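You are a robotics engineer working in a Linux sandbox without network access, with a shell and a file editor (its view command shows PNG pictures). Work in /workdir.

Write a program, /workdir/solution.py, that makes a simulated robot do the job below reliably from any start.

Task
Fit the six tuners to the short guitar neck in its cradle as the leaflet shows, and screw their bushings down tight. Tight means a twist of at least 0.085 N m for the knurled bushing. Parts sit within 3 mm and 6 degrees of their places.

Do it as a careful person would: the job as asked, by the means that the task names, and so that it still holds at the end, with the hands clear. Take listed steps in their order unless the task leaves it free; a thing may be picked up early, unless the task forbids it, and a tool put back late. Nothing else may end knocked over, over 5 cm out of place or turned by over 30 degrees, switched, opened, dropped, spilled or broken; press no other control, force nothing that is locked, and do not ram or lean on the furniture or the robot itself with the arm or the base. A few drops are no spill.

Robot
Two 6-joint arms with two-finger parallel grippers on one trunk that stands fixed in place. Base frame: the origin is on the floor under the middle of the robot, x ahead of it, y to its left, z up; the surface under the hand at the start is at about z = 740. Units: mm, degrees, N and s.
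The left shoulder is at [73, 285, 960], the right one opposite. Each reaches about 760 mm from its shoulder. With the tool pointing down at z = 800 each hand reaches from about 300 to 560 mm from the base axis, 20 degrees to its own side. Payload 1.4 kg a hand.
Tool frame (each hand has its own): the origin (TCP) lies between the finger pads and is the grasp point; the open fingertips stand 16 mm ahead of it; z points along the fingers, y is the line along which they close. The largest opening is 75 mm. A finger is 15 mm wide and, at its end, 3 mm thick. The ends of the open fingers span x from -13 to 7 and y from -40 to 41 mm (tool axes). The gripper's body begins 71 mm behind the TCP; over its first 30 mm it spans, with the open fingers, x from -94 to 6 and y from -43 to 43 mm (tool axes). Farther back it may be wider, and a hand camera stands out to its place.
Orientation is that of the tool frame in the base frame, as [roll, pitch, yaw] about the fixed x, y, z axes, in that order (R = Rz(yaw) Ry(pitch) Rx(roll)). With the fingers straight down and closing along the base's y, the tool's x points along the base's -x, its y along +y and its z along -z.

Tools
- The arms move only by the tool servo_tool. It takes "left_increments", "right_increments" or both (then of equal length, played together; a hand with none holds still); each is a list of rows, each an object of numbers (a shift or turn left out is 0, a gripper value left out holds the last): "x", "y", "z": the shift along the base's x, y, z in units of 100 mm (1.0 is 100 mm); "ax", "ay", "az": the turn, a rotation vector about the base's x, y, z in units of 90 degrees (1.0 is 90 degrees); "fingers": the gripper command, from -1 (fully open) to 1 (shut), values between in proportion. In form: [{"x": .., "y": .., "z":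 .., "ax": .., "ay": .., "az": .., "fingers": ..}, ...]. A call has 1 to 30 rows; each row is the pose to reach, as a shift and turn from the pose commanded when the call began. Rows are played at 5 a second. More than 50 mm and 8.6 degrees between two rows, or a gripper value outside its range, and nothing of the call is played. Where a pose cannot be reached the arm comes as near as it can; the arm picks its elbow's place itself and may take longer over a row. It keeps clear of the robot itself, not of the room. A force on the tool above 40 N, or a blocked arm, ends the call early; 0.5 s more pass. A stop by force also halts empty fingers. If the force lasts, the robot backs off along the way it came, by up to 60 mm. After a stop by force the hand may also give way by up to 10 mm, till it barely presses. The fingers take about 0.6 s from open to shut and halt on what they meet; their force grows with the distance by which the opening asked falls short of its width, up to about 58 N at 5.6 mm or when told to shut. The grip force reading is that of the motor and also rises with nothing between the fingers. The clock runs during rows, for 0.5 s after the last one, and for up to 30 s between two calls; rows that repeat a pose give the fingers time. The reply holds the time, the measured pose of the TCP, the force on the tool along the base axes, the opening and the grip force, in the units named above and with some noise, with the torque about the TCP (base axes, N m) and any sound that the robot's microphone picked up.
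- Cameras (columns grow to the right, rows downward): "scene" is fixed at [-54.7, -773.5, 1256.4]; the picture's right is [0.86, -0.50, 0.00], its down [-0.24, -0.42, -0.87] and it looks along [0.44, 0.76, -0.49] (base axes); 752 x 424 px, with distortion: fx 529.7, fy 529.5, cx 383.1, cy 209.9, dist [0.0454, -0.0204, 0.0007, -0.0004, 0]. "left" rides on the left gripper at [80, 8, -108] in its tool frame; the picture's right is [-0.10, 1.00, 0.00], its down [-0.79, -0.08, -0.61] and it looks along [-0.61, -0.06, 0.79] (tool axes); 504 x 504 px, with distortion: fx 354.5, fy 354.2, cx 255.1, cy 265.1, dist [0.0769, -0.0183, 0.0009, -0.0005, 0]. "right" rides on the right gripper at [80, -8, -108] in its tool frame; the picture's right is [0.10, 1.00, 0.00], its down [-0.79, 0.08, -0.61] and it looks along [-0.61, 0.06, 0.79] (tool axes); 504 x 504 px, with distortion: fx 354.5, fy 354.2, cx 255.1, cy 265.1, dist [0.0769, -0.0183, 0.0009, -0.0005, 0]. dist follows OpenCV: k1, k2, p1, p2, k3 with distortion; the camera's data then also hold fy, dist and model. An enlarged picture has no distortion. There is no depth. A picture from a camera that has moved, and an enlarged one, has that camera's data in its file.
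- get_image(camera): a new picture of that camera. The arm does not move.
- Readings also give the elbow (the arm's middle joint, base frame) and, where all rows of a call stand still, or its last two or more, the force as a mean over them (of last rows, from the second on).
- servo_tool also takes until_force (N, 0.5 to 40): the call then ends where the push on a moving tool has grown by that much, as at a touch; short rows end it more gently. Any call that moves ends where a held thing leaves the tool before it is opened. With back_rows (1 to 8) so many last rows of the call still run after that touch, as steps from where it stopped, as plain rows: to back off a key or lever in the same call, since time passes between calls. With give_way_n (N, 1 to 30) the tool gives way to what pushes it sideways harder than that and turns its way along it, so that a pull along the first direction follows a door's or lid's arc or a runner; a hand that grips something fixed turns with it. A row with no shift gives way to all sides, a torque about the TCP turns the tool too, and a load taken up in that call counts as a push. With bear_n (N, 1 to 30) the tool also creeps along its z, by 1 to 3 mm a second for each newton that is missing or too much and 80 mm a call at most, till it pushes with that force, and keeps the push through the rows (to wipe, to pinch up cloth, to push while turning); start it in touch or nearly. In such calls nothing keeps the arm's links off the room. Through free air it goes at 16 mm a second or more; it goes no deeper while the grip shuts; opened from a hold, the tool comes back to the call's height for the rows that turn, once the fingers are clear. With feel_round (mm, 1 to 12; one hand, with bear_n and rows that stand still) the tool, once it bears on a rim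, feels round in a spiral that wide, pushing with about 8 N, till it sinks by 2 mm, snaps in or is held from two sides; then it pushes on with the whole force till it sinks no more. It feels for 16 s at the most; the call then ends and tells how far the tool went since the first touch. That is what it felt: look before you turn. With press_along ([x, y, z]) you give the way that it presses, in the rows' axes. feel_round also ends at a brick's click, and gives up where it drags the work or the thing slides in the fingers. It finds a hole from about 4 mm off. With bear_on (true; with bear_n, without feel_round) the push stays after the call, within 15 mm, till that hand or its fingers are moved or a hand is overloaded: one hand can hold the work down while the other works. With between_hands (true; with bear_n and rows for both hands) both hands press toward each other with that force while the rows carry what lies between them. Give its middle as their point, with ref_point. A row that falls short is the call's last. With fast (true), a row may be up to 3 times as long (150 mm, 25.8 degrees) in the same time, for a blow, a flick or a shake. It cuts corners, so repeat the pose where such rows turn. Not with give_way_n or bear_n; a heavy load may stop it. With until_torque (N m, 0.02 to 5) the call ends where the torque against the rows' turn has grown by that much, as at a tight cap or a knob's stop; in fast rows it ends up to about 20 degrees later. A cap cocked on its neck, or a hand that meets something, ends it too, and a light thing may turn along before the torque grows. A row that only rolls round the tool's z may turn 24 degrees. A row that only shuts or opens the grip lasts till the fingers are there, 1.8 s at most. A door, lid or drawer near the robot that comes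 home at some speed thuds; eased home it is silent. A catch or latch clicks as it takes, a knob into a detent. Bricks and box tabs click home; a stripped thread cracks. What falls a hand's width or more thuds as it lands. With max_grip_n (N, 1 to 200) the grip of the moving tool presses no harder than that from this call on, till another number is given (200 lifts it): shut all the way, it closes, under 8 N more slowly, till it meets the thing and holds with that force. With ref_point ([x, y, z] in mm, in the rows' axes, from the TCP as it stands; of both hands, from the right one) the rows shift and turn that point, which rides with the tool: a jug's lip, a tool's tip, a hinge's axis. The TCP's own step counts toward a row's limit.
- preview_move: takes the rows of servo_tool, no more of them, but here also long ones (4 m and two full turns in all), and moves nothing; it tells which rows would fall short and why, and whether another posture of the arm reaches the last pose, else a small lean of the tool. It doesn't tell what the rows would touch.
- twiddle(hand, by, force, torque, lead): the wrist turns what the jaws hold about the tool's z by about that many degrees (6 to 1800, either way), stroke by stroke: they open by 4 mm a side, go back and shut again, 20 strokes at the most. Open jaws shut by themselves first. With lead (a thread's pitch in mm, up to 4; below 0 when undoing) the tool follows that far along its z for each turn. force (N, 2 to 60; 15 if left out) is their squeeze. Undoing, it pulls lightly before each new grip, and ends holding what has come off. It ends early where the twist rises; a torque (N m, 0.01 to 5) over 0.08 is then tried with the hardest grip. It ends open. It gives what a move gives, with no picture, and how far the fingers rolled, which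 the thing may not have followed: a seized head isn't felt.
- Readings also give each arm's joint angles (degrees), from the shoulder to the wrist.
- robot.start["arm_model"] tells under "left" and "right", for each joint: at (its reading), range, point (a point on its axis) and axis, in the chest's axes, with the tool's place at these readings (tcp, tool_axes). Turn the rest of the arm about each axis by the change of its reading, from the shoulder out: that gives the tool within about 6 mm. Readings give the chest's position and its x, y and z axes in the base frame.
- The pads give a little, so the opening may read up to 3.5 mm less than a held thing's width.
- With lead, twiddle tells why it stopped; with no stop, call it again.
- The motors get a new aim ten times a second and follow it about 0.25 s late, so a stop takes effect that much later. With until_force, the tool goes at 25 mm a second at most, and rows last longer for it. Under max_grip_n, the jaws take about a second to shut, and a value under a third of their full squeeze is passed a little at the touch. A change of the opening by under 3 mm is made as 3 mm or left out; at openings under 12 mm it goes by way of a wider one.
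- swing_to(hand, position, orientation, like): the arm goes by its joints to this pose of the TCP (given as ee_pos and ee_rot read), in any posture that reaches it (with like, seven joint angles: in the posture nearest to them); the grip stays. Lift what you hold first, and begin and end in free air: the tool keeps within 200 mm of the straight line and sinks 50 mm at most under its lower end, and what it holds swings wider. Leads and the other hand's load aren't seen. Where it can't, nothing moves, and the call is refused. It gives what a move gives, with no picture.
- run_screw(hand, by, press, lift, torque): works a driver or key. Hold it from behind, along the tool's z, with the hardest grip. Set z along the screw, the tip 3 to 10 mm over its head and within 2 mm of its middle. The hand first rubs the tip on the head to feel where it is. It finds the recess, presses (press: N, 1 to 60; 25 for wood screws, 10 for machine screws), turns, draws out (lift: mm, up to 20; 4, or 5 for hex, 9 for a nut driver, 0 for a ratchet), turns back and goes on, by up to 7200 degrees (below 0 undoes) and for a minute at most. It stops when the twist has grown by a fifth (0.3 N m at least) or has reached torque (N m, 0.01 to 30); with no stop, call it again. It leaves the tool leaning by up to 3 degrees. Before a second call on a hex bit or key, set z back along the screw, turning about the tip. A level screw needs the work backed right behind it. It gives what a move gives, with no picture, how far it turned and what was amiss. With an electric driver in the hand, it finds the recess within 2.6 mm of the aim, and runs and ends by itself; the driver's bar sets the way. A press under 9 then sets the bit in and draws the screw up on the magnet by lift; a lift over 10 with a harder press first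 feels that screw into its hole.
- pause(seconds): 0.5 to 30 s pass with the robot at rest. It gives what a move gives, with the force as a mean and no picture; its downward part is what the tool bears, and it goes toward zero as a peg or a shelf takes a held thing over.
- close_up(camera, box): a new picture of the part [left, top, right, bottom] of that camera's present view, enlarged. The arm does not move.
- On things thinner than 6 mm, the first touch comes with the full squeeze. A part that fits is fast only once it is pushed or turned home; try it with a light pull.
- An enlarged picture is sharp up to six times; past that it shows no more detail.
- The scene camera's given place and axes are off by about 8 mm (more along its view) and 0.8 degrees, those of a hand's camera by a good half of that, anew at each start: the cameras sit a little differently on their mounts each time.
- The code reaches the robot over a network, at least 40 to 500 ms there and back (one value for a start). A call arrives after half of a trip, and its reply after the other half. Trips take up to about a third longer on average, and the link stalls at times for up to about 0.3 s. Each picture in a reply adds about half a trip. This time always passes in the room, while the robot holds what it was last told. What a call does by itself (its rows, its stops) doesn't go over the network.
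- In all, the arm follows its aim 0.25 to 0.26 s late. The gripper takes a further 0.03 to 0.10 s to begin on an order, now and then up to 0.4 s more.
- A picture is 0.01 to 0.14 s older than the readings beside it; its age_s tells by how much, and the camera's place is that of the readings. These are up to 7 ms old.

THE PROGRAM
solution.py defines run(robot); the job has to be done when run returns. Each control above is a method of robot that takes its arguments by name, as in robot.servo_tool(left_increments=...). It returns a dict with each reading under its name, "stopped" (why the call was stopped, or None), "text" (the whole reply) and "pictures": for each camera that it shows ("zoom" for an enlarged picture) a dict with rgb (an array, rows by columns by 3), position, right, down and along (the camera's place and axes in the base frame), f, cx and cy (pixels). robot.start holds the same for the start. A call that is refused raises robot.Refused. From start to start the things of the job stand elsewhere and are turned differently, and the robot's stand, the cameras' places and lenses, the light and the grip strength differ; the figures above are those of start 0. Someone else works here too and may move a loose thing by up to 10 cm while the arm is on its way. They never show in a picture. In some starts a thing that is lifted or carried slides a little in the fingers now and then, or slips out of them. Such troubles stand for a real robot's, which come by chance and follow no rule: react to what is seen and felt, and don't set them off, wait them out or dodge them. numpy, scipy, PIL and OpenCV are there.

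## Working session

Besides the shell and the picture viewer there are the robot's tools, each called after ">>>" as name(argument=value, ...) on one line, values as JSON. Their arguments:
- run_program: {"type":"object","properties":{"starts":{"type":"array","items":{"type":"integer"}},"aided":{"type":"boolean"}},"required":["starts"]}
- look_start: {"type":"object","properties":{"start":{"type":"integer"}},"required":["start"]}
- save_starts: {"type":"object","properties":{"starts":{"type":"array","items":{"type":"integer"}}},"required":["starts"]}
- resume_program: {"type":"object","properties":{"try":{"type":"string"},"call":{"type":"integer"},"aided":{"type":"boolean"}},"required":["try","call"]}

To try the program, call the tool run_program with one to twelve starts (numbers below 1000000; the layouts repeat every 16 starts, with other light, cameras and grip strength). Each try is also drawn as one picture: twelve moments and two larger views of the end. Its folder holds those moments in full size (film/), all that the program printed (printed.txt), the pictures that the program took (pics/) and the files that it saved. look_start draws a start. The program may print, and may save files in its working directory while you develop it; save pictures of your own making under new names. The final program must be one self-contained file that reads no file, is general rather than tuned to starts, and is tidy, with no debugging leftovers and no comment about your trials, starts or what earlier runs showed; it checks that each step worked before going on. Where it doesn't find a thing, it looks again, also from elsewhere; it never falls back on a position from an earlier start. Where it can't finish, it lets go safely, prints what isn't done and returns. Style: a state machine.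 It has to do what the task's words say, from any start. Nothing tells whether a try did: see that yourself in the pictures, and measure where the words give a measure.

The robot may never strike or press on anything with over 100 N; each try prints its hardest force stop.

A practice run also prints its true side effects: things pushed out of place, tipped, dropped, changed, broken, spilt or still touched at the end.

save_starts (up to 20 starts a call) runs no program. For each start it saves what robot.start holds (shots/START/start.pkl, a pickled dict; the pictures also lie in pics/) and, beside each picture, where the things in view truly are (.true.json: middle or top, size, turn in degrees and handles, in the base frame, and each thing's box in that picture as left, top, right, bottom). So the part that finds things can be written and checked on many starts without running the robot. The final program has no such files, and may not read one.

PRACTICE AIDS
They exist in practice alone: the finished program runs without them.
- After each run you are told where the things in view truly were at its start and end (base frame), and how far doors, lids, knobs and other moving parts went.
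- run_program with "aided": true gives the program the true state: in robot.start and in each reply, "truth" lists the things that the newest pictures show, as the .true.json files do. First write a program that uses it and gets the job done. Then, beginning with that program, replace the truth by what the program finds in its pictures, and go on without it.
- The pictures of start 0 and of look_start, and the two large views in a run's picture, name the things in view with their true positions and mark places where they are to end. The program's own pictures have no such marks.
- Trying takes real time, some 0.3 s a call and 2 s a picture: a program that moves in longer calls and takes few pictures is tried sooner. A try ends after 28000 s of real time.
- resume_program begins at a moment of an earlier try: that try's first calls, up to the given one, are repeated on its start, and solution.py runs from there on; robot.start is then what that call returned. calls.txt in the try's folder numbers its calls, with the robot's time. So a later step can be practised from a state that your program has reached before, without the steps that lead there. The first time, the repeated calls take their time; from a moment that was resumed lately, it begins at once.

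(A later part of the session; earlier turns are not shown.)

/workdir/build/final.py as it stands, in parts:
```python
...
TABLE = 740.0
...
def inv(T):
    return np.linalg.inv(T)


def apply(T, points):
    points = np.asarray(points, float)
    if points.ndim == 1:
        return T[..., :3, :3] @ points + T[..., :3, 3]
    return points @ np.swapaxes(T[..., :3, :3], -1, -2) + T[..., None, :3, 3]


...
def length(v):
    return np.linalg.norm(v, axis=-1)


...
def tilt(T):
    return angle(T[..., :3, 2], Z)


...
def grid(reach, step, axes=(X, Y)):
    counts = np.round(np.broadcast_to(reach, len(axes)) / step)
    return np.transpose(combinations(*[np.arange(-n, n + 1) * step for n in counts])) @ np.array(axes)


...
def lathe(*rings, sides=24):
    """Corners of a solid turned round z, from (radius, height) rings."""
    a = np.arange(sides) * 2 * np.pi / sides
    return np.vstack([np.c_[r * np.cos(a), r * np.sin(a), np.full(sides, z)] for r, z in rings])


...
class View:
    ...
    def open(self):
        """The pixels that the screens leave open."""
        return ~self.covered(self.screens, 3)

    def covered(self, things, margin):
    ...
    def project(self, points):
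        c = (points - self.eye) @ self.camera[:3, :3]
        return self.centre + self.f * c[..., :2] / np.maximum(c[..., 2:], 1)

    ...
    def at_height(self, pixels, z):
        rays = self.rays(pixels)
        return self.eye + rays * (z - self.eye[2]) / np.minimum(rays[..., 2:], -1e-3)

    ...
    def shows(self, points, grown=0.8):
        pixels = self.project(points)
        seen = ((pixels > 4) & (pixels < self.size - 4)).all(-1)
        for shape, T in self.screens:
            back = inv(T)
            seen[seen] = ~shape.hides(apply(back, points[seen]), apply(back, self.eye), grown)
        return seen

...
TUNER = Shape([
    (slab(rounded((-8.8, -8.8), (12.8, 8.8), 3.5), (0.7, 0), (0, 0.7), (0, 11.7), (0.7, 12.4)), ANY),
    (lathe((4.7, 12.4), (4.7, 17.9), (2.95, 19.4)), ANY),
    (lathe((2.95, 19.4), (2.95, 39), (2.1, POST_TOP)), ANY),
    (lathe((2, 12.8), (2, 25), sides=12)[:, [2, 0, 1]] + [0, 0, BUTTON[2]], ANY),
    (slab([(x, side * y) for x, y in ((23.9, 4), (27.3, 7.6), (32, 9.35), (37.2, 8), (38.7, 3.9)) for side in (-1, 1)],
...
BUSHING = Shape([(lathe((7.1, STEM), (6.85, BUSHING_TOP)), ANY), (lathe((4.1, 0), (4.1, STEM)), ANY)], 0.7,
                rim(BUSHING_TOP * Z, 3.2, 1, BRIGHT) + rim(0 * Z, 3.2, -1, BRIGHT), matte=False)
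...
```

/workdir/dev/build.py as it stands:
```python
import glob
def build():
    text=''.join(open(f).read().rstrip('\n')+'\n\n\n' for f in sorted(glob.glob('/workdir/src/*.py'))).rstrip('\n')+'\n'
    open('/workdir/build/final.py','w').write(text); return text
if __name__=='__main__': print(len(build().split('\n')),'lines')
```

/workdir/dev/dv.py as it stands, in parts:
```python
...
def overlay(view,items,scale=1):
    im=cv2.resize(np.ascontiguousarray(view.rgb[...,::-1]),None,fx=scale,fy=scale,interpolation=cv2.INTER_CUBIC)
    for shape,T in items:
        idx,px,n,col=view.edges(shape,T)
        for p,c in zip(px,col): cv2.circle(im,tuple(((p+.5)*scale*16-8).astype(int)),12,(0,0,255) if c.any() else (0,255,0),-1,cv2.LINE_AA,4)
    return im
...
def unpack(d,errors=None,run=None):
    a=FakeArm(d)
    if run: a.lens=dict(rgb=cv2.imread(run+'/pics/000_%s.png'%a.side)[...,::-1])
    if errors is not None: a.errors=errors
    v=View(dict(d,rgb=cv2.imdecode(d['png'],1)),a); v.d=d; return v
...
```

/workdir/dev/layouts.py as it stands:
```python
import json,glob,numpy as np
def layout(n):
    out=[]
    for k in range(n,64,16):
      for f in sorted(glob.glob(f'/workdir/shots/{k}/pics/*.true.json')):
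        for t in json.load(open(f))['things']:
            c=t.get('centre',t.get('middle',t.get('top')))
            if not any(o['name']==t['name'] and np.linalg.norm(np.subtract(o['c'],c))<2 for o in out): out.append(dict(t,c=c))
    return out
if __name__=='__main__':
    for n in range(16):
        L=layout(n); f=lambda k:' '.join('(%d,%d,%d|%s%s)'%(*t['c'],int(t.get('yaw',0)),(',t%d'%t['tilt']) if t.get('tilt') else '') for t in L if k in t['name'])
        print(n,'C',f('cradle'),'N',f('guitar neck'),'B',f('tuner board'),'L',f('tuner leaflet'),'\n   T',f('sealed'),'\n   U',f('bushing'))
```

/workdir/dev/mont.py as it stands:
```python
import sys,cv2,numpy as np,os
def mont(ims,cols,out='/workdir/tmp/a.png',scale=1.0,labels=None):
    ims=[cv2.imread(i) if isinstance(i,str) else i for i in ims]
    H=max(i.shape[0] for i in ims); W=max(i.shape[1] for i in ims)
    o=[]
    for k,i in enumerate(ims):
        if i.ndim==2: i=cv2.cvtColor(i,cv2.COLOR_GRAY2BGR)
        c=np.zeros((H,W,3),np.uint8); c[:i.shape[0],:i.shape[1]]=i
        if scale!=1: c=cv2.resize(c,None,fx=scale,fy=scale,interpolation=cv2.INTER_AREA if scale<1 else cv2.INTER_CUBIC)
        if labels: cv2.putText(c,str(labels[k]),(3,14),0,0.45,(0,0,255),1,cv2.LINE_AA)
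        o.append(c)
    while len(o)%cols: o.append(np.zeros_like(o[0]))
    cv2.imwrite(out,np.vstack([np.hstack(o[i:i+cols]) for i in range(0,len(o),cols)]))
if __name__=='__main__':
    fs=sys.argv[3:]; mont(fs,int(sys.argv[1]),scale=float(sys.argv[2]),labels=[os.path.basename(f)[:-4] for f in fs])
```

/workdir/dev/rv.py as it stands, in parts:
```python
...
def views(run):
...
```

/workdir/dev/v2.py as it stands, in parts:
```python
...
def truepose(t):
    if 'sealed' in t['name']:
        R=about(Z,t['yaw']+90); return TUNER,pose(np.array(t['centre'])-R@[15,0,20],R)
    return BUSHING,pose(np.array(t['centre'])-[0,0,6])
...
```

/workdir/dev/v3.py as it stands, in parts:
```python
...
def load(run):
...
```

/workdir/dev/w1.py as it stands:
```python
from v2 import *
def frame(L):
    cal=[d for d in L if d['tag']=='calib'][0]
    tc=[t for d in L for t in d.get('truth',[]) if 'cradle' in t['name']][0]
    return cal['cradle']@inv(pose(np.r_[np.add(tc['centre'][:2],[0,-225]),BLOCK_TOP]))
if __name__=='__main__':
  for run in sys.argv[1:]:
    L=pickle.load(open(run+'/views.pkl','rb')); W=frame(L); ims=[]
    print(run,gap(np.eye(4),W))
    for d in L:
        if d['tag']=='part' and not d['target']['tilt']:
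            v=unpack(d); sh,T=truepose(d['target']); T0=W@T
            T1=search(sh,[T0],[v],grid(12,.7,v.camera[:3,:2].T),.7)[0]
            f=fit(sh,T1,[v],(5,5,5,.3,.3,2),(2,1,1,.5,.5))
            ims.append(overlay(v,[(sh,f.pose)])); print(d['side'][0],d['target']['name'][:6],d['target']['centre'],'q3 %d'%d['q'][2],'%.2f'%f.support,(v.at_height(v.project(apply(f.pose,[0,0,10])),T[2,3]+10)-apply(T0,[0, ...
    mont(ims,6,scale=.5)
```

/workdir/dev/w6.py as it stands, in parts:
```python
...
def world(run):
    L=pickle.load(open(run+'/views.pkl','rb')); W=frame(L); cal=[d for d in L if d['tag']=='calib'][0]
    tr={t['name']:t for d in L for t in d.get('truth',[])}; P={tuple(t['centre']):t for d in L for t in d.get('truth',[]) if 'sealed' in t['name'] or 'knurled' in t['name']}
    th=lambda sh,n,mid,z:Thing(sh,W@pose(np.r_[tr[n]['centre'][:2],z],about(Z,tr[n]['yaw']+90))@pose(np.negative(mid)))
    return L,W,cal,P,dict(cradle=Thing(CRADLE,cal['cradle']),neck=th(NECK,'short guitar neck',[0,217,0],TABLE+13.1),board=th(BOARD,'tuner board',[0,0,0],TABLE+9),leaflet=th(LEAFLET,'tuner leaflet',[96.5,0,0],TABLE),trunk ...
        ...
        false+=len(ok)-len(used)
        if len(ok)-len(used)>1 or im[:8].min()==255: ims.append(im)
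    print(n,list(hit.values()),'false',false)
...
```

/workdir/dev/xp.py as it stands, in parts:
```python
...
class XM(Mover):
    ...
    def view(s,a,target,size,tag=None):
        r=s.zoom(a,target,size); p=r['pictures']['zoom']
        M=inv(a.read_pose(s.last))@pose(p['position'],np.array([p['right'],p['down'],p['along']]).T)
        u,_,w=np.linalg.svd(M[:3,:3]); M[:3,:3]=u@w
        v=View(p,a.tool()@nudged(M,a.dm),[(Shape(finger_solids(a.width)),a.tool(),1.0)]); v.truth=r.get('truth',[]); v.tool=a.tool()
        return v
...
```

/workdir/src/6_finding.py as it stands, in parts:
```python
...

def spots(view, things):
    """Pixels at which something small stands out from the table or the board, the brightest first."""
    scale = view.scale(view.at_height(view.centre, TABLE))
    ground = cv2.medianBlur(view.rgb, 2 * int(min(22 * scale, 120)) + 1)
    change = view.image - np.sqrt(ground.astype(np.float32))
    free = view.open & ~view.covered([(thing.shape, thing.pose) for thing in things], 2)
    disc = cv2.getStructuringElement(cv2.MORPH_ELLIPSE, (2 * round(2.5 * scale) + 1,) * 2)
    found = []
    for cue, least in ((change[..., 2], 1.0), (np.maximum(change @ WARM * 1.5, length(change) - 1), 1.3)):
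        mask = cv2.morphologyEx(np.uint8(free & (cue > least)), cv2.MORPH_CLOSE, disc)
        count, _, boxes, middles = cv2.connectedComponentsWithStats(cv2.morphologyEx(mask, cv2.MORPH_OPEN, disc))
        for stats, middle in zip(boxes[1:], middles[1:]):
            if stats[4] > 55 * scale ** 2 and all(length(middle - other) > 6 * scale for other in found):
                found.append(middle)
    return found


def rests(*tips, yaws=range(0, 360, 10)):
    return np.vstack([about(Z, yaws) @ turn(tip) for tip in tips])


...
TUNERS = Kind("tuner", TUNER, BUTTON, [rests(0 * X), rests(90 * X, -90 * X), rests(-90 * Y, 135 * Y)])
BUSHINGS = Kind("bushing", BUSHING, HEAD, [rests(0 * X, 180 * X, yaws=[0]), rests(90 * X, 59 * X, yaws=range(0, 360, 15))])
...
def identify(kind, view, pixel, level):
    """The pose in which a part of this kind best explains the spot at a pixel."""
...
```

View /workdir/tmp/a.png

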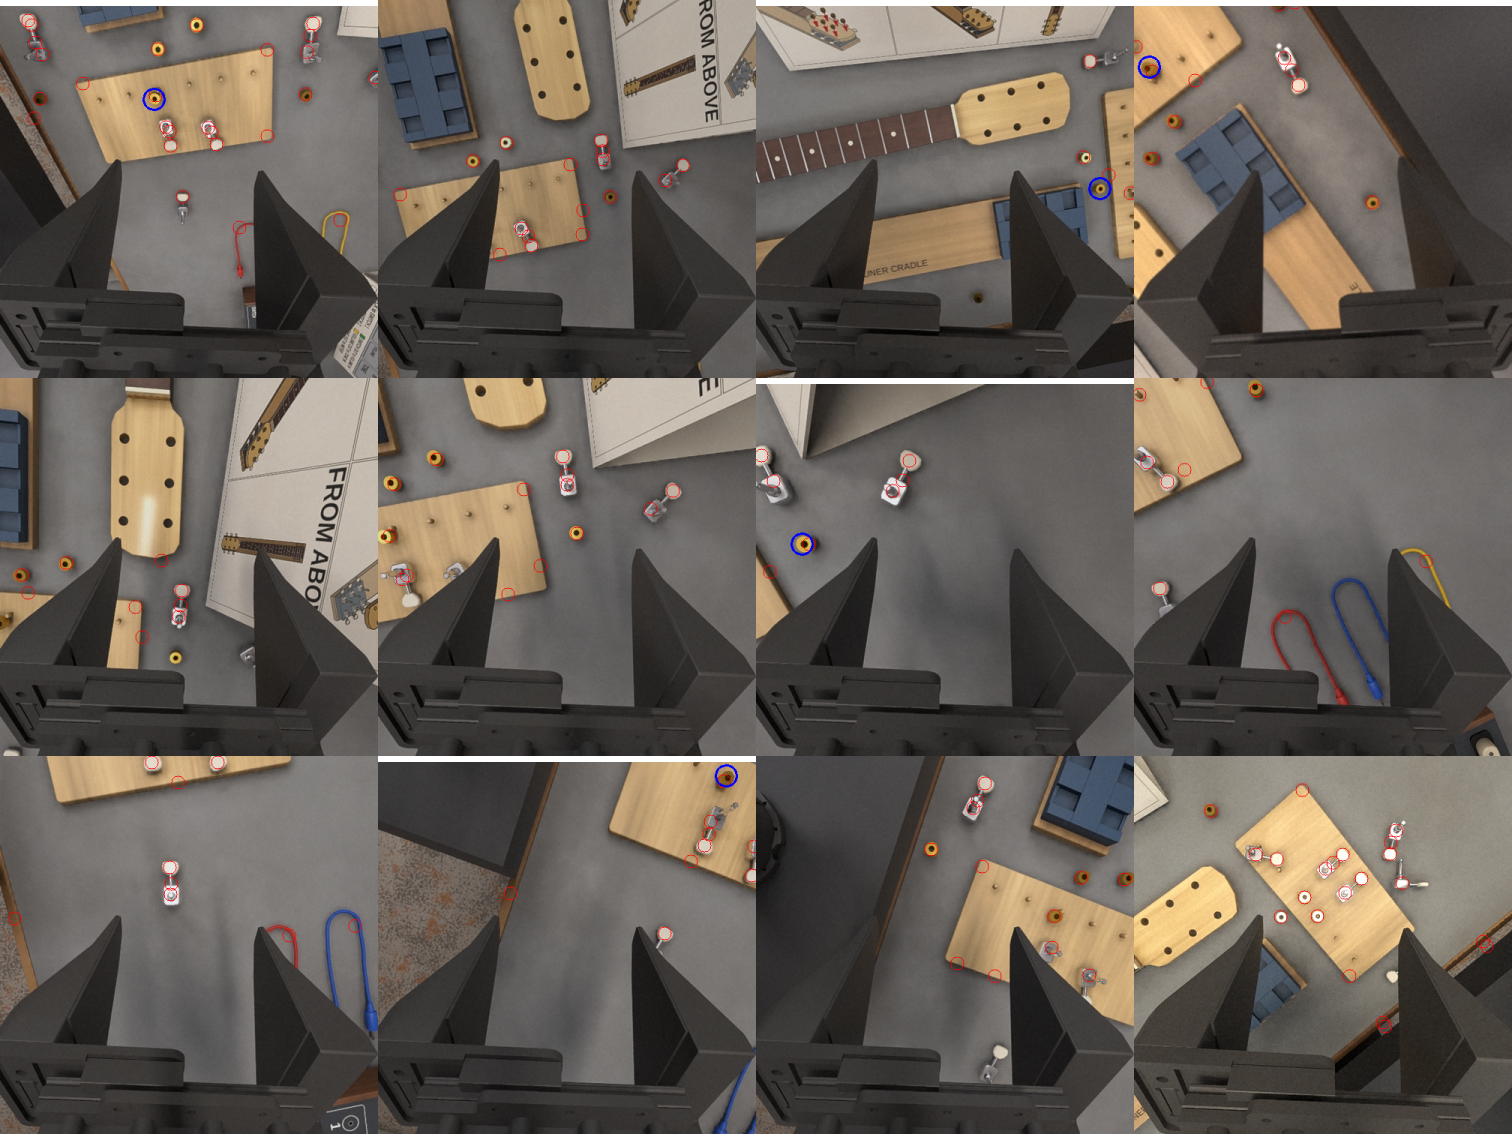

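```bash
cd /workdir; python3 - <<'E'
s=open('src/6_finding.py').read()
a=s.index('def spots('); b=s.index('def rests(')
s=s[:a]+'''def spots(view, things):
    """Pixels at which something small differs from all that lies round it, the palest first."""
    scale = view.scale(view.at_height(view.centre, TABLE))
    image = cv2.resize(view.image, None, fx=1 / scale, fy=1 / scale, interpolation=cv2.INTER_AREA)
    free = view.open & ~view.covered([(thing.shape, thing.pose) for thing in things], 1.5)
    free = cv2.resize(np.float32(free), image.shape[1::-1])
    rows, columns = free.shape
    padded = np.pad(image, ((21, 21), (21, 21), (0, 0)), constant_values=99)
    ring = [padded[i:i + rows, j:j + columns] for i, j in np.int32(lathe((20, 0), sides=32)[:, :2] + 21.5)]
    novelty = np.partition([length(image - other) for other in ring], 3, axis=0)[3]
    strength = cv2.GaussianBlur(np.minimum(novelty, 3) * free, (0, 0), 4)
    peaks = np.argwhere((strength > 0.9) & (strength == cv2.dilate(strength, np.ones((13, 13)))))
    peaks = sorted(peaks, key=lambda peak: -(strength * image[..., 2])[tuple(peak)])
    return [(peak[::-1] + 0.5) * scale - 0.5 for peak in peaks]


'''+s[b:]
open('src/6_finding.py','w').write(s)
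E
python3 dev/build.py; sed -i 's/len(ok)-len(used)>1/len(ok)-len(used)>0/' dev/w6.py; time python3 dev/w6.py
```

```text
991 lines
0 [[4, 4], [3, 3], [2, 2], [3, 3], [3, 3], [6, 6], [2, 2], [6, 6], [2, 4], [7, 7], [3, 4], [2, 2]] false 167
4 [[3, 3], [1, 1], [4, 5], [4, 4], [4, 4], [3, 3], [2, 3], [1, 1], [4, 4], [4, 5], [3, 4], [3, 3]] false 135
5 [[4, 4], [3, 4], [2, 2], [2, 2], [2, 2], [5, 5], [1, 1], [2, 4], [4, 6], [2, 2], [4, 5], [1, 5]] false 152
7 [[2, 2], [2, 2], [3, 3], [3, 3], [4, 4], [3, 3], [3, 3], [2, 2], [3, 4], [3, 4], [4, 4], [3, 3]] false 160
56
real	0m29.391s
user	0m26.636s
sys	0m2.930s
```

View /workdir/tmp/a.png

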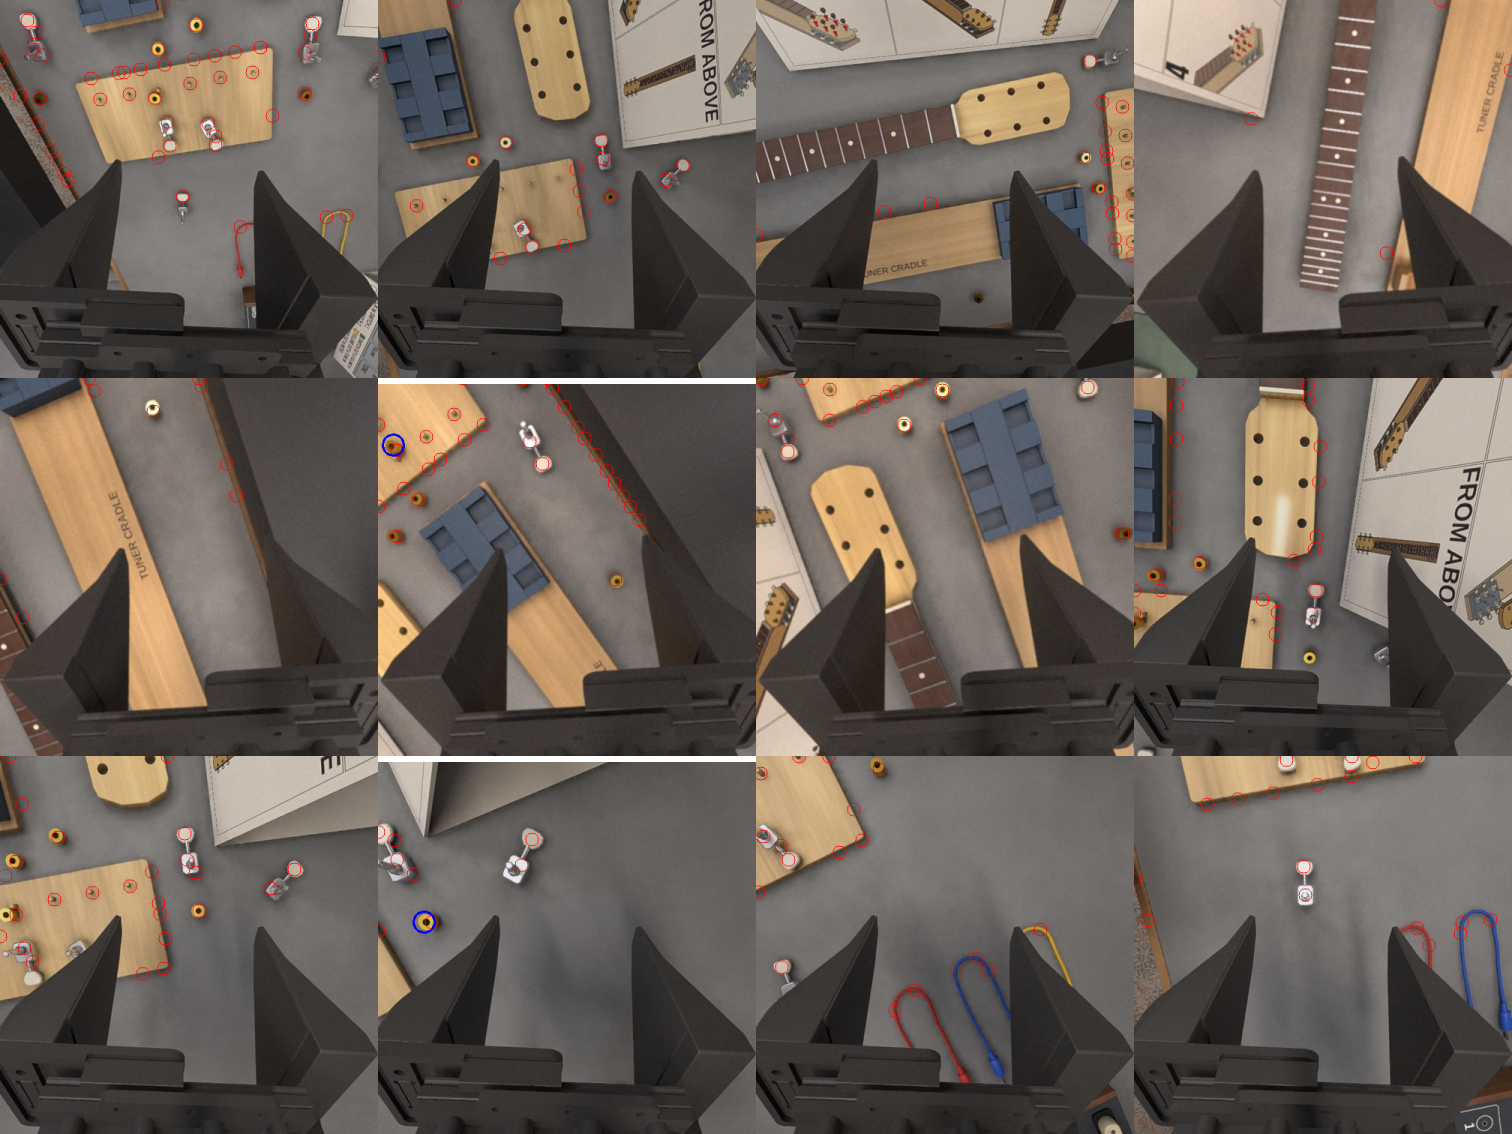

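```bash
cd /workdir; cat > dev/w7.py <<'E'
from w6 import *
def maps(view,things):
    scale = view.scale(view.at_height(view.centre, TABLE))
    image = cv2.resize(view.image, None, fx=1 / scale, fy=1 / scale, interpolation=cv2.INTER_AREA)
    free = view.open & ~view.covered([(thing.shape, thing.pose) for thing in things], 1.5)
    free = cv2.resize(np.float32(free), image.shape[1::-1])
    rows, columns = free.shape
    padded = np.pad(image, ((21, 21), (21, 21), (0, 0)), constant_values=99)
    ring = np.sort([length(image - padded[i:i + rows, j:j + columns]) for i, j in np.int32(lathe((20, 0), sides=32)[:, :2] + 21.5)],axis=0)
    out={}
    for k in(1,3):
        nov=ring[k]*free
        out['g%d'%k]=cv2.GaussianBlur(np.minimum(nov,3),(0,0),4)
        for m in(9,13): out['m%d_%d'%(k,m)]=cv2.GaussianBlur(cv2.medianBlur(np.uint8(np.minimum(nov,6)*40),m)/40.,(0,0),2)
    return scale,out
res={}
for n in (0,4,5,7):
    run='runs/035_start%d'%n; L,W,cal,P,T=world(run)
    for d in L:
        if d['tag'] not in('over','wide'): continue
        v=unpack(d,cal['errors'][d['side']],run); v.screens+=[(T[k].shape,T[k].pose) for k in('trunk','leaflet')]
        sc,M=maps(v,[T['cradle'],T['neck']])
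        for name,st in M.items():
            r=res.setdefault(name,[[],[],[]]); pk=np.argwhere((st>.3)&(st==cv2.dilate(st,np.ones((13,13))))); px=(pk[:,::-1]+.5)*sc-.5; val=st[tuple(pk.T)]
            p=apply(inv(cal['cradle']),v.at_height(px,TABLE+8)); free=(p[:,0]>-170)&(p[:,0]<430)&(p[:,1]>-400)&(p[:,1]<560)
            for t in P.values():
                sh,TT=truepose(t); a=apply(W@TT,BUTTON if sh is TUNER else HEAD) if not t['tilt'] else apply(W,t['centre'])
                dd=length(v.project(a)-px)/v.scale(a); free&=length(v.project(apply(W,t['centre']))-px)/v.scale(a)>30
                if v.shows(a+grid(8,8)).all() and not(t['tilt'] and sh is TUNER):
                    r[int(sh is TUNER)].append(val[dd<10].max(initial=0))
                    if name=='g3' and dd.min()>5: print(n,d['side'],d['q'].round(),t['centre'],'off %.1f'%dd.min())
            r[2]+=list(val[free])
for k,r in res.items(): print(k,'bush',np.sort(r[0])[:8],'tun',np.sort(r[1])[:4],'false',np.sort(r[2])[::-1][[0,3,10,30,60]])
E
python3 dev/w7.py
```

```text
0 left [ -50.   12.  114.   36.   27. -115.] [331.0, -257.0, 755.0] off 6.6
0 right [-17.  64.  44.  61. -29. 104.] [525.0, -289.0, 746.0] off 6.8
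0 right [-57.  26.  99.  82.  -7.  15.] [331.0, -257.0, 755.0] off 5.8
4 right [  50.   36.   63.   81.   29. -101.] [368.0, -152.0, 755.0] off 9.9
4 left [ 20.  -2. 131.  73.  24. -49.] [241.0, 76.0, 746.0] off 6.5
4 right [ -3.  39.  76.  64. -30. 104.] [337.0, -210.0, 769.0] off 13.0
4 right [ -3.  39.  76.  64. -30. 104.] [368.0, -110.0, 746.0] off 7.1
4 right [ -3.  39.  76.  64. -30. 104.] [368.0, -152.0, 755.0] off 8.5
5 right [  49.   15.   92.   61.   29. -103.] [300.0, 1.0, 760.0] off 9.0
5 left [-43.  22.  88.  72.   3. -28.] [614.0, -162.0, 746.0] off 12.3
5 left [-31.  41.  70.  45. -13. -28.] [708.0, -85.0, 746.0] off 6.9
5 right [  4.  51.  54.  59. -27. 111.] [708.0, -85.0, 746.0] off 6.2
5 right [  4.  51.  54.  59. -27. 111.] [465.0, -50.0, 746.0] off 7.4
5 right [  4.  51.  54.  59. -27. 111.] [504.0, -96.0, 755.0] off 14.3
5 right [  4.  51.  54.  59. -27. 111.] [614.0, -162.0, 746.0] off 6.0
5 right [24. 47. 47. 55. 19. 34.] [614.0, -162.0, 746.0] off 5.3
5 right [-14.  50.  56.  60. -27. 107.] [614.0, -162.0, 746.0] off 5.8
5 right [  4.   6. 122.  53. -28.  76.] [465.0, -50.0, 746.0] off 5.1
7 right [-11.  38.  76.  64. -32.  94.] [377.0, -199.0, 755.0] off 10.5
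7 right [-51.  19. 107.  83. -14.  21.] [337.0, -199.0, 755.0] off 8.4
g1 bush [0.   0.   1.44 1.65 1.68 1.74 1.86 1.9 ] tun [0.98 1.64 1.95 1.99] false [2.59 2.52 2.07 1.7  1.43]
m1_9 bush [0.   0.   0.   0.   0.   0.   0.   1.58] tun [0.94 2.25 2.56 2.69] false [5.78 4.19 3.08 2.09 1.7 ]
m1_13 bush [0.   0.   1.06 1.41 1.44 1.5  1.64 1.73] tun [0.78 1.23 1.63 1.91] false [5.59 3.13 2.27 1.67 1.29]
g3 bush [0.   0.   0.   1.62 1.78 1.82 1.94 1.95] tun [0.   1.83 2.27 2.37] false [2.91 2.87 2.68 2.39 2.09]
m3_9 bush [0.   0.   0.   0.   0.   0.   2.02 2.06] tun [2.16 2.4  2.99 3.11] false [5.89 5.42 4.48 3.19 2.57]
m3_13 bush [0.   0.   1.25 1.53 1.56 1.65 1.9  1.9 ] tun [1.75 1.82 2.72 2.95] false [5.81 4.92 3.88 2.55 2.06]
```

```bash
cd /workdir; python3 - <<'E'
s=open('src/6_finding.py').read()
s=s.replace("def spots(view, things):","def spots(view, things, least):").replace("for other in ring], 3, axis=0)[3]","for other in ring], 1, axis=0)[1]").replace("(strength > 0.9)","(strength > least)")
open('src/6_finding.py','w').write(s)
E
python3 dev/build.py; cat > dev/w8.py <<'E'
from w6 import *
from multiprocessing import Pool
cv2.setNumThreads(1)
def job(n):
    run='runs/035_start%d'%n; L,W,cal,P,T=world(run); out=[]; cnt={}
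    for d in L:
        if d['tag']!='part': continue
        t=d['target']; cnt[tuple(t['centre'])]=c=cnt.get(tuple(t['centre']),0)+1
        if c>1 and not t['tilt']: continue
        v=unpack(d,cal['errors'][d['side']],run); v.screens+=[(T[k].shape,T[k].pose) for k in('trunk','leaflet')]
        S=spots(v,[T['cradle'],T['neck']],1.2); S=[s for s in S if length(s-v.centre*0-v.project(apply(W,t['centre'])))/v.scale(np.array(t['centre']))<(30 if 'seal' in t['name'] else 14)]
        for s in S:
            t0=time.time(); lv=749 if t['centre'][2] in(755,769) else 740
            fs=[identify(k,v,s,lv) for k in(TUNERS,BUSHINGS)]; k=int(fs[1].support>fs[0].support); f=fs[k]
            err=apply(inv(W)@f.pose,[0,0,6] if k else [15,0,20])-t['centre']
            line='%d %s t%d | T %.2f B %.2f tilt %.0f err %s %.1fs'%(n,t['name'][:6],t['tilt'],fs[0].support,fs[1].support,tilt(f.pose),err.round(0),time.time()-t0)
            good=k==('knur' in t['name']) and abs(tilt(f.pose)-t['tilt'])<8 and length(err)<10
            im=overlay(v,[((TUNER,BUSHING)[k],f.pose)]); cv2.circle(im,tuple(s.astype(int)),5,(255,0,0),-1)
            out.append((good,f.support,line,im,k,fs[1-k].support))
            if good: break
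        if not S: print('no spot',n,t)
    return out
if __name__=='__main__':
    R=sum(Pool(2).map(job,(0,4,5,7)),[])
    for k in(0,1): print('good',k,np.sort([r[1] for r in R if r[0] and r[4]==k]),'other kind',np.sort([r[5] for r in R if r[0] and r[4]==k])[-5:])
    bad=[r for r in R if not r[0]]
    for r in bad: print(r[2])
    print([r[2][-5:] for r in R[:8]])
    mont([r[3] for r in sorted(bad,key=lambda r:-r[1])[:12]],6,scale=.5)
E
OMP_NUM_THREADS=1 OPENBLAS_NUM_THREADS=1 python3 dev/w8.py
```

```text
991 lines
good 0 [0.67 0.68 0.7  0.72 0.73 0.79 0.79 0.82 0.82 0.83 0.83 0.83 0.84 0.85 0.86 0.87 0.88 0.89 0.89 0.89 0.9  0.9  0.91 0.91 0.91 0.92 0.92 0.92] other kind [0.62 0.62 0.64 0.64 0.65]
good 1 [0.82 0.86 0.92 0.92 0.92 0.92 0.92 0.92 0.92 0.92 0.93 0.93 0.93 0.93 0.93 0.93 0.93 0.94 0.94 0.94 0.94 0.94 0.94 0.94 0.94] other kind [0.25 0.26 0.33 0.34 0.35]
0 sealed t0 | T 0.40 B 0.64 tilt 90 err [  1. -18. -12.] 3.3s
4 sealed t90 | T 0.37 B 0.56 tilt 89 err [-4. 19. -2.] 3.4s
4 knurle t0 | T 0.23 B 0.61 tilt 167 err [-2.  1.  6.] 3.3s
4 sealed t90 | T 0.48 B 0.42 tilt 22 err [-4. 39.  7.] 3.6s
4 sealed t90 | T 0.44 B 0.56 tilt 89 err [-2. 18. -2.] 3.2s
5 sealed t0 | T 0.33 B 0.58 tilt 91 err [ 14.   7. -12.] 3.6s
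5 sealed t23 | T 0.63 B 0.64 tilt 10 err [  2. -13. -16.] 3.5s
5 sealed t23 | T 0.31 B 0.45 tilt 158 err [ -5.  18. -14.] 3.3s
5 sealed t23 | T 0.26 B 0.45 tilt 26 err [-17.  12. -10.] 3.2s
5 sealed t23 | T 0.33 B 0.49 tilt 155 err [  5. -11. -21.] 3.4s
5 sealed t23 | T 0.31 B 0.46 tilt 11 err [-11.   1. -16.] 3.1s
5 sealed t23 | T 0.35 B 0.45 tilt 60 err [-20.  16. -10.] 2.7s
7 knurle t180 | T 0.23 B 0.92 tilt 1 err [ 1. -2. -0.] 2.5s
[' 1.2s', ' 1.2s', ' 1.1s', ' 1.2s', ' 2.9s', ' 3.2s', ' 2.3s', ' 2.5s']
```

View /workdir/tmp/a.png

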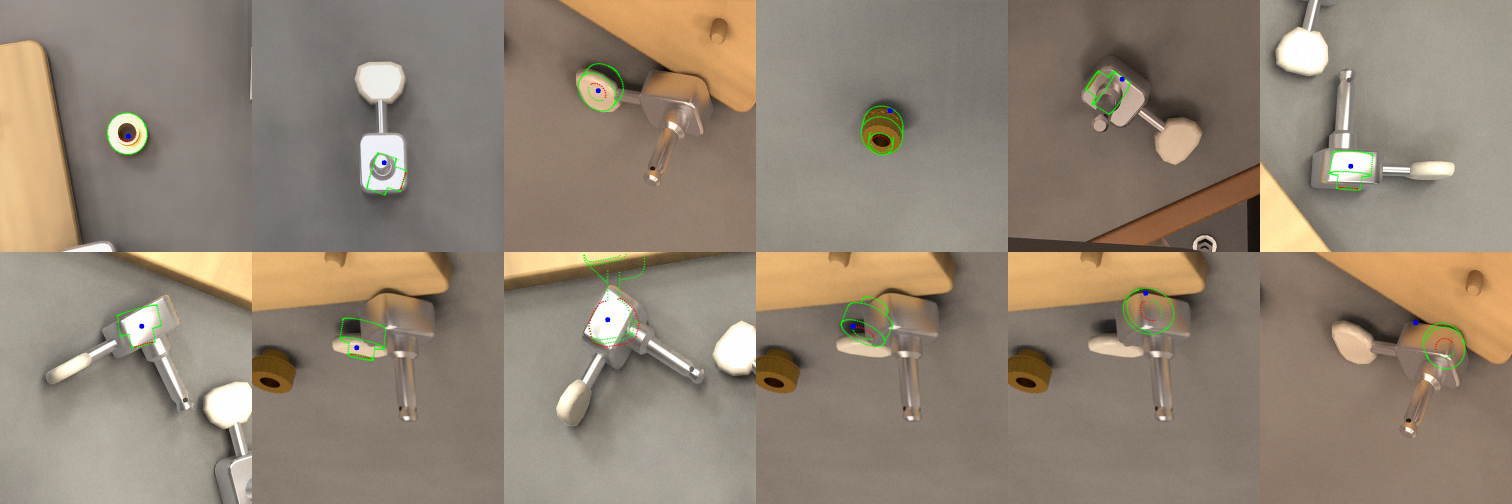

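```bash
cd /workdir
python3 - <<'E'
import sys; sys.path.insert(0,'dev')
from layouts import *
from collections import defaultdict
R=defaultdict(list)
for n in range(16):
    L=layout(n); c=[t for t in L if 'cradle' in t['name']][0]['c']; b=np.array([c[0],c[1]-225,0])
    for t in L:
        if 'size' in t and 'foot_top_z' in t:
            a=np.radians(t['yaw']); h=np.abs([[np.cos(a),np.sin(a)],[np.sin(a),np.cos(a)]])@np.array(t['size'][:2])/2
            p=np.array(t['c'])-b; R[t['name']].append([p[0]-h[0],p[0]+h[0],p[1]-h[1],p[1]+h[1],t['foot_top_z'][1]])
for k,v in R.items():
    v=np.array(v); print('%-28s n%3d x %4d..%4d y %4d..%4d top %d'%(k,len(v),v[:,0].min(),v[:,1].max(),v[:,2].min(),v[:,3].max(),v[:,4].max()))
E
```

```text
short guitar neck            n 16 x   69.. 232 y  -97.. 560 top 766
sealed tuner                 n 96 x -151.. 349 y -382..  45 top 789
knurled bushing              n 95 x -146.. 349 y -370.. 191 top 761
tuner board                  n 12 x  -85.. 165 y -240..-120 top 757
neck cradle                  n 16 x  -45..  45 y  -70.. 520 top 790
tuner leaflet                n  2 x  238.. 520 y -130.. 322 top 1005
red plug                     n  8 x   96.. 108 y -551..-539 top 752
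```

```bash
cd /workdir; python3 - <<'E'
import sys; sys.path.insert(0,'dev')
from dv import *
from collections import defaultdict
R=defaultdict(list)
for n in (0,4,5,7):
    L=pickle.load(open('runs/035_start%d/views.pkl'%n,'rb')); A=[t for d in L for t in d.get('truth',[])]
    c=[t for t in A if 'cradle' in t['name']][0]['centre']; b=np.array([c[0],c[1]-225,0])
    for t in A:
        if 'size' in t and 'foot_top_z' in t:
            a=np.radians(t['yaw']); h=np.abs([[np.cos(a),np.sin(a)],[np.sin(a),np.cos(a)]])@np.array(t['size'][:2])/2
            p=np.array(t['centre'])-b; R[t['name']].append([p[0]-h[0],p[0]+h[0],p[1]-h[1],p[1]+h[1],t['foot_top_z'][1]])
for k,v in R.items():
    v=np.array(v)
    if v[:,4].max()>770 and 'tuner' not in k: print('%-28s x %4d..%4d y %4d..%4d top %d'%(k,v[:,0].min(),v[:,1].max(),v[:,2].min(),v[:,3].max(),v[:,4].max()))
E
```

```text
neck cradle                  x  -45..  45 y  -70.. 520 top 790
```

View /workdir/shots/6/pics/000_scene.png

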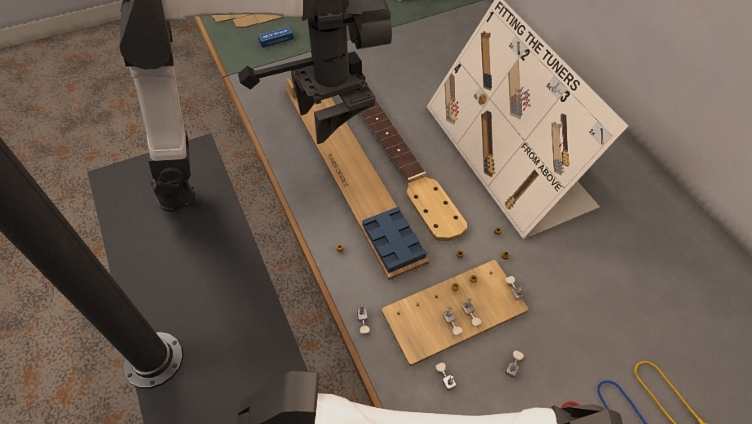

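```bash
cd /workdir; ls runs/029_start0 runs/027_start0; for r in 026 027 028; do echo == $r; cat runs/${r}_start0/solution.py 2>/dev/null | tail -25; head -c 1500 runs/${r}_start0/printed.txt; done
```

```text
runs/027_start0:
calls.txt
film
film.png
ov_left_00.png
ov_left_01.png
ov_left_02.png
ov_left_03.png
ov_left_04.png
ov_left_05.png
ov_left_06.png
ov_left_07.png
ov_left_08.png
ov_left_09.png
ov_left_10.png
ov_left_11.png
ov_left_f00.png
ov_left_f01.png
ov_left_f02.png
pics
printed.txt
solution.py
views.pkl

runs/029_start0:
calls.txt
film
film.png
ov_left_00.png
ov_left_01.png
ov_left_02.png
ov_left_03.png
ov_left_04.png
ov_left_05.png
ov_left_06.png
ov_left_07.png
ov_left_08.png
ov_left_09.png
ov_left_10.png
ov_left_11.png
ov_left_f00.png
ov_left_f01.png
ov_left_f02.png
ov_right_00.png
ov_right_01.png
ov_right_02.png
ov_right_03.png
ov_right_04.png
ov_right_05.png
ov_right_06.png
ov_right_07.png
ov_right_08.png
ov_right_09.png
ov_right_10.png
ov_right_11.png
ov_right_f00.png
ov_right_f01.png
ov_right_f02.png
pics
printed.txt
solution.py
views.pkl
== 026
import sys,os,time
sys.path.insert(0,'/workdir/dev')
from xp import *
def run(robot):
    m=XM(robot); a=m.R; l=m.L
    for x in(a,l): x.lag=np.array([0.1,0.35,0.27,0.8,0.5,0.7])
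    tr=lambda v,p,d=30:[(t['centre'],t['yaw'],t['tilt']) for t in v if np.linalg.norm(np.array(t['centre'])-p)<d or 'cradle' in t['name']]
    P=np.array([340.,-106.,788.8])
    at=lambda z,yaw:hand(P+np.multiply.outer(z+16+0*np.asarray(yaw),Z),yaw)
    def look(tag,T):
        r=m.zoom(a,P+[0,0,6],45); print(m.n,tag,'err',gap(T,a.tool())[[0,1,2,5]],'lag6 %.2f'%(a.aim-a.q)[5],'F',a.force,a.torque,a.width,m.last['right_grip_force'],tr(r['truth'],P))
    m.sync(a); ya=136.8; z=3.5; m.line(a,at(z,ya+2),hold=2); m.grip(a,0,4,max_grip_n=200)
    for d in [0,15,30,40,46,52,56,60,64,68,72,76,80,84,88,92,96,100,106,112,120]:
        q=a.joints(at(z,ya-d)); h=np.array([0,0,0,0,0,.7]); r=m.play(a,subdivided('right',a.aim,[q+h,q+h],1)); look(d,at(z,ya-d))
        if r['stopped']: break
    m.save()
5 0 err [-1.47 -0.81 -0.07 -0.16] lag6 0.50 F [-0.3 -0.3 -0.3] [0.03 0.02 0.07] 12.4 58.1 [([355.0, -106.0, 786.0], -94.0, 3), ([340.0, -105.0, 793.0], -119.0, 3), ([317.0, 120.0, 765.0], -90.0, 0)]
7 15 err [-1.41 -0.09 -0.47  0.46] lag6 1.03 F [-1.9 -4.4 -0.3] [ 0.21 -0.02  0.09] 12.4 57.9 [([355.0, -106.0, 786.0], -94.0, 3), ([340.0, -105.0, 793.0], -134.0, 3), ([317.0, 120.0, 765.0], -90.0, 0)]
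9 30 err [-1.33  0.61 -0.27  0.59] lag6 1.00 F [-3.9 -4.1 -1.4] [0.2  0.   0.09] 12.4 57.8 [([355.0, -106.0, 787.0], -94.0, 2), ([340.0, -105.0, 793.0], -149.0, 2), ([317.0, 120.0, 765.0], -90.0, 0)]
11 40 err [-0.96  0.25 -0.35  0.47] lag6 0.98 F [-3.1 -2.6 -1.2] [ 0.14 -0.02  0.05] 12.4 58.3 [([355.0, -106.0, 786.0], -94.0, 2), ([340.0, -105.0, 793.0], -159.0, 2), ([317.0, 120.0, 765.0], -90.0, 0)]
13 46 err [-0.66  0.1   0.08  0.47] lag6 1.02 F [-3.9 -4.2 -1.6] [ 0.13 -0.01  0.12] 12.4 57.9 [([355.0, -106.0, 787.0], -94.0, 2), ([340.0, -105.0, 793.0], -165.0, 2), ([317.0, 120.0, 765.0], -90.0, 0)]
15 52 err [-0.86  0.29  0.04  0.76] lag6 1.24 F [-3.5 -4.3  1. ] [0.08 0.02 0.14] 12.4 58.3 [([355.0, -106.0, 787.0], -94.0, 2), ([340.0, -105.0, 793.0], -170.0, 2), ([317.0, 120.0, 765.0], -90.0, 0)]
17 56 err [-1.01  0.65 -0.12  0.67] lag6 1.07 F [-2.9 -3.  -0.7] [0.16 0.01 0.17] 12.4 57.9 [([355.0, -106.0, 787.0], -94.0, 2), ([340.0, -105.0, 793.0], -174.0, 2), ([317.0, 120.0, 765.0], -90.0, 0)]
19 60 err [-0.48  0.28 -0.25  0.97] lag6 1.39 F [-3.8 -4.2 -0.5] [0.19 0.   0.16] 12.4 5== 027
                v=look(a,'fingers',apply(a.tool(),[0,0,0]),max(a.width+40,70)); v.screens=[]; G=gripper(a.width)
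                f=fit(G,search(G,[v.tool],[v],grid(9,.75,v.camera[:3,:2].T),.75)[0],[v],(6,6,6,1,1,1),(3,2,1,1,.5,.5)); log[-1]['fit']=f._asdict()
                cv2.imwrite('ov_%s_f%02d.png'%(a.side,n),overlay(v,[(G,f.pose)])); print('  fingers',gap(v.tool,f.pose),f.support)
                mine.append(sighting(v,f,False))
            m=calibrate(S+mine if a is R else mine,cradle)
            print(' ',n,a.q.round(),'pred err',e,'sup %.2f'%sup,'misfit max %.1f'%m.max(),robot.stamp())
        S+=mine; print(a.side,'errors',a.errors,'cradle',cradle.position,bearing(cradle.pose[:3,0]),'lag',a.lag); print(m)
        if a is L: L.travel(park(L),relief)
    print([t for t in robot.truth if 'cradle' in t['name']])
    log.append(dict(tag='calib',errors={a.side:a.errors for a in arms},cradle=cradle.pose))
    if os.environ.get('X') or True:
        for p in [(330,-100,950),(330,-330,950),(250,-520,950)]:
            R.travel(pose(p,hand(0 if p[1]>-500 else -90,-45)),relief,hold=2); look(R,'trunk')
        R.travel(pose([300,-330,950],hand(0)),relief)
        for p,yaw in [((178,-236,762),0),((178,-100,762),0),((178,-100,762),90),((200,-100,762),90),((230,-100,762),90),((230,-100,762),0),((260,-100,762),0)]:
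            g=gap(forward('right',R.aim),forward('right',R.joints(pose(p,hand(yaw)))))/np.repeat([100,90],3)
            print(p,yaw,robot.preview_move(right_increments=[dict(zip(("x","y","z","ax","ay","az"),g.tolist()))])['text'][:400])
        R.travel(pose([330,-180,950],hand(0)),relief,28,hold=2)
        for yaw,lean,roll,d in [(-90,50,0,330),(-60,30,0,330),(-100,70,0,380)]:
            T=L.viewpoints(apply(R.tool(),[0,0,-80]),hand([yaw],[lean],[roll]),[d])[0]
            print('view hand',T[:3,3],L.margin(T))
            if L.margin(T)>0:
                L.travel(T,relief,hold=2)
                for ry in (0,90,-70):
                    R.travel(pose([330,-180,950],hand(ry)),relief,hold=2); R.look(); v=look(L,'hand',apply(R.tool(),[0,0,-80]),300); log[-1]['other']=R.tool()
cradle [219.67 224.19 770.36] [ -0.08  -0.01 -95.32] 0.27513681244877575 [5 t=6 real=8 pics=1]
left 97 candidates
  fingers [ 0.1   2.88 -1.47 -0.42 -0.15  0.5 ] 0.8225437612198505
  0 [-27.  -2. 115.  77.  -1.   4.] pred err [ 206.54   32.08    2.16    1.64   -4.85 -151.17] sup 0.12 misfit max 0.4 [8 t=11 real=16 pics=3]
  fingers [-0.63 -0.47 -0.95 -0.23  0.45 -0.45] 0.15384973419380496
  1 [-35.  10. 118.  72.   1. 101.] pred err [  7.51 -12.78  -0.78   0.62  -1.33   0.39] sup 0.04 misfit max 2.2 [11 t=17 real=20 pics=5]
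  fingers [-0.54  0.16 -1.57  0.37  0.01 -0.18] 0.5829501965003716
  2 [-49.  28. 105.  77.  -7.  50.] pred err [-11.88   8.54   1.53   0.07   0.45  -0.48] sup 0.01 misfit max 2.1 [14 t=19 real=23 pics=7]
  3 [ -39.   13.  116.   73.  -14. -106.] pred err [-10.72  10.33   0.89   0.78   0.03  -0.22] sup 0.04 misfit max 2.1 [16 t=24 real=26 pics=8]
  4 [ -30.  -20.  127.   74.   -4. -105.] pred err [15.94 -9.32  0.01  0.19  1.04  0.26] sup 0.04 misfit max 2.1 [18 t=26 real=28 pics=9]
  5 [ -0. -21. 129.  72.  11. -75.] pred err [-12.11  -4.33  -1.02  -0.88  -0.81   1.14] sup 0.03 misfit max 2.1 [20 t=28 real=30 pics=10]
  6 [ 32.  -2. 127.  76.  24. -80.] pred err [-1.8   3.87  1.65  0.36 -0.92  0.19] sup 0.02 misfit max 2.1 [22 t=30 real=32 pics=11]
  7 [  0.  18. 114.  68.  13. -27.] pred err [10.91 -5.03 -0.42 -0.69 -0.16 -1.08] sup 0.00 misfit max 2.1 [24 t=33 real=34 pics=12]
  8 [  7.  -4. 133.  61.  26.  73.] pred err [-6.6   1.22  0.61 -0.15 -0.   -0== 028
                v=look(a,'fingers',apply(a.tool(),[0,0,0]),max(a.width+40,70)); v.screens=[]; G=gripper(a.width)
                f=fit(G,search(G,[v.tool],[v],grid(9,.75,v.camera[:3,:2].T),.75)[0],[v],(6,6,6,1,1,1),(3,2,1,1,.5,.5)); log[-1]['fit']=f._asdict()
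                cv2.imwrite('ov_%s_f%02d.png'%(a.side,n),overlay(v,[(G,f.pose)])); print('  fingers',gap(v.tool,f.pose),f.support)
                mine.append(sighting(v,f,False))
            m=calibrate(S+mine if a is R else mine,cradle)
            print(' ',n,a.q.round(),'pred err',e,'sup %.2f'%sup,'misfit max %.1f'%m.max(),robot.stamp())
        S+=mine; print(a.side,'errors',a.errors,'cradle',cradle.position,bearing(cradle.pose[:3,0]),'lag',a.lag); print(m)
        if a is L: L.travel(park(L),relief)
    print([t for t in robot.truth if 'cradle' in t['name']])
    log.append(dict(tag='calib',errors={a.side:a.errors for a in arms},cradle=cradle.pose))
    if os.environ.get('X') or True:
        for p in [(330,-100,950),(330,-330,950),(250,-520,950)]:
            R.travel(pose(p,hand(0 if p[1]>-500 else -90,-45)),relief,hold=2); look(R,'trunk')
        R.travel(pose([300,-330,950],hand(0)),relief)
        for p,yaw in [((178,-236,762),0),((178,-100,762),0),((178,-100,762),90),((200,-100,762),90),((230,-100,762),90),((230,-100,762),0),((260,-100,762),0)]:
            g=gap(forward('right',R.aim),forward('right',R.joints(pose(p,hand(yaw)))))/np.repeat([100,90],3)
            print(p,yaw,robot.preview_move(right_increments=[dict(zip(("x","y","z","ax","ay","az"),g.tolist()))])['text'][:400])
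        R.travel(pose([330,-180,950],hand(0)),relief,28,hold=2)
        for yaw,lean,roll,d in [(-90,50,0,330),(-60,30,0,330),(-100,70,0,380)]:
            T=L.viewpoints(apply(R.tool(),[0,0,-80]),hand([yaw],[lean],[roll]),[d])[0]
            print('view hand',T[:3,3],L.margin(T))
            if L.margin(T)>0:
                L.travel(T,relief,hold=2)
                for ry in (0,90,-70):
                    R.travel(pose([330,-180,950],hand(ry)),relief,hold=2); R.look(); v=look(L,'hand',apply(R.tool(),[0,0,-80]),300); log[-1]['other']=R.tool()
   [4] left hand out of reach, approached as far as the arm can: row 2 (row 2: joint 4 at its end (1 is at the shoulder); short by 29.0 mm and 4.0 degrees)
Traceback (most recent call last):
  File "solution.py", line 6, in run
    try: go(robot,log)
         ~~^^^^^^^^^^^
  File "solution.py", line 18, in go
    L.travel(pose([330,20,1010],hand(-10)),relief,hold=2)
    ~~~~~~~~^^^^^^^^^^^^^^^^^^^^^^^^^^^^^^^^^^^^^^^^^^^^^
  File "/workdir/build/final.py", line 723, in travel
    raise Trouble(f"the {self.side} arm was stopped on its way")
final.Trouble: the left arm was stopped on its way
```

```bash
cd /workdir; awk '{print $2,$7,$8,$9,$10,$11,$12,$13,$14,$15,$16,$17}' runs/026_start0/printed.txt | cut -c1-90 | sed -E 's/.*lag6/lag6/' | cut -c1-60 | paste - <(awk '{print $2}' runs/026_start0/printed.txt) | tail -17
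```

```text
lag6 1.02 F [-3.9 -4.2 -1.6] [ 0.13 -0.01 0.12]	46
lag6 1.24 F [-3.5 -4.3 1. ] [0.08 0.02 0.14]	52
lag6 1.07 F [-2.9 -3. -0.7] [0.16 0.01 0.17] 12.4	56
lag6 1.39 F [-3.8 -4.2 -0.5] [0.19 0. 0.16] 12.4	60
lag6 1.48 F [-3.3 -3.4 0.2] [0.05 0.02 0.2 ]	64
lag6 1.59 F [ 0.5 -0.1 -0.7] [0.06 0.05 0.21]	68
lag6 1.96 F [-2. -3.1 -0.4] [ 0.04 -0.04 0.29]	72
lag6 2.08 F [-2.8 -3.4 -1.1] [ 0.08 -0.04 0.28]	76
lag6 2.21 F [-3.2 -1.6 -0.3] [-0.02 -0.01 0.31] 12.4	80
lag6 2.07 F [-2.5 -3.1 0. ] [0.06 0.04 0.32]	84
lag6 2.53 F [-3.9 -3.9 -0.5] [ 0.13 -0.02	88
lag6 2.60 F [-2.7 -2.7 -0.6] [0.05 0.01 0.39]	92
lag6 3.00 F [-4.2 -3.6 0.3] [ 0.13 -0.02	96
lag6 3.24 F [4.4 2.8 1.5] [0.03 0.07 0.42]	100
lag6 3.38 F [-1.4 -1.7 -0.2] [0.12 0.02	106
lag6 3.53 F [ 3.7 1.8 -0.5] [0.04 0.03	112
lag6 3.63 F [3.9 1.5 2.9] [0.12 0.03 0.53]	120
```

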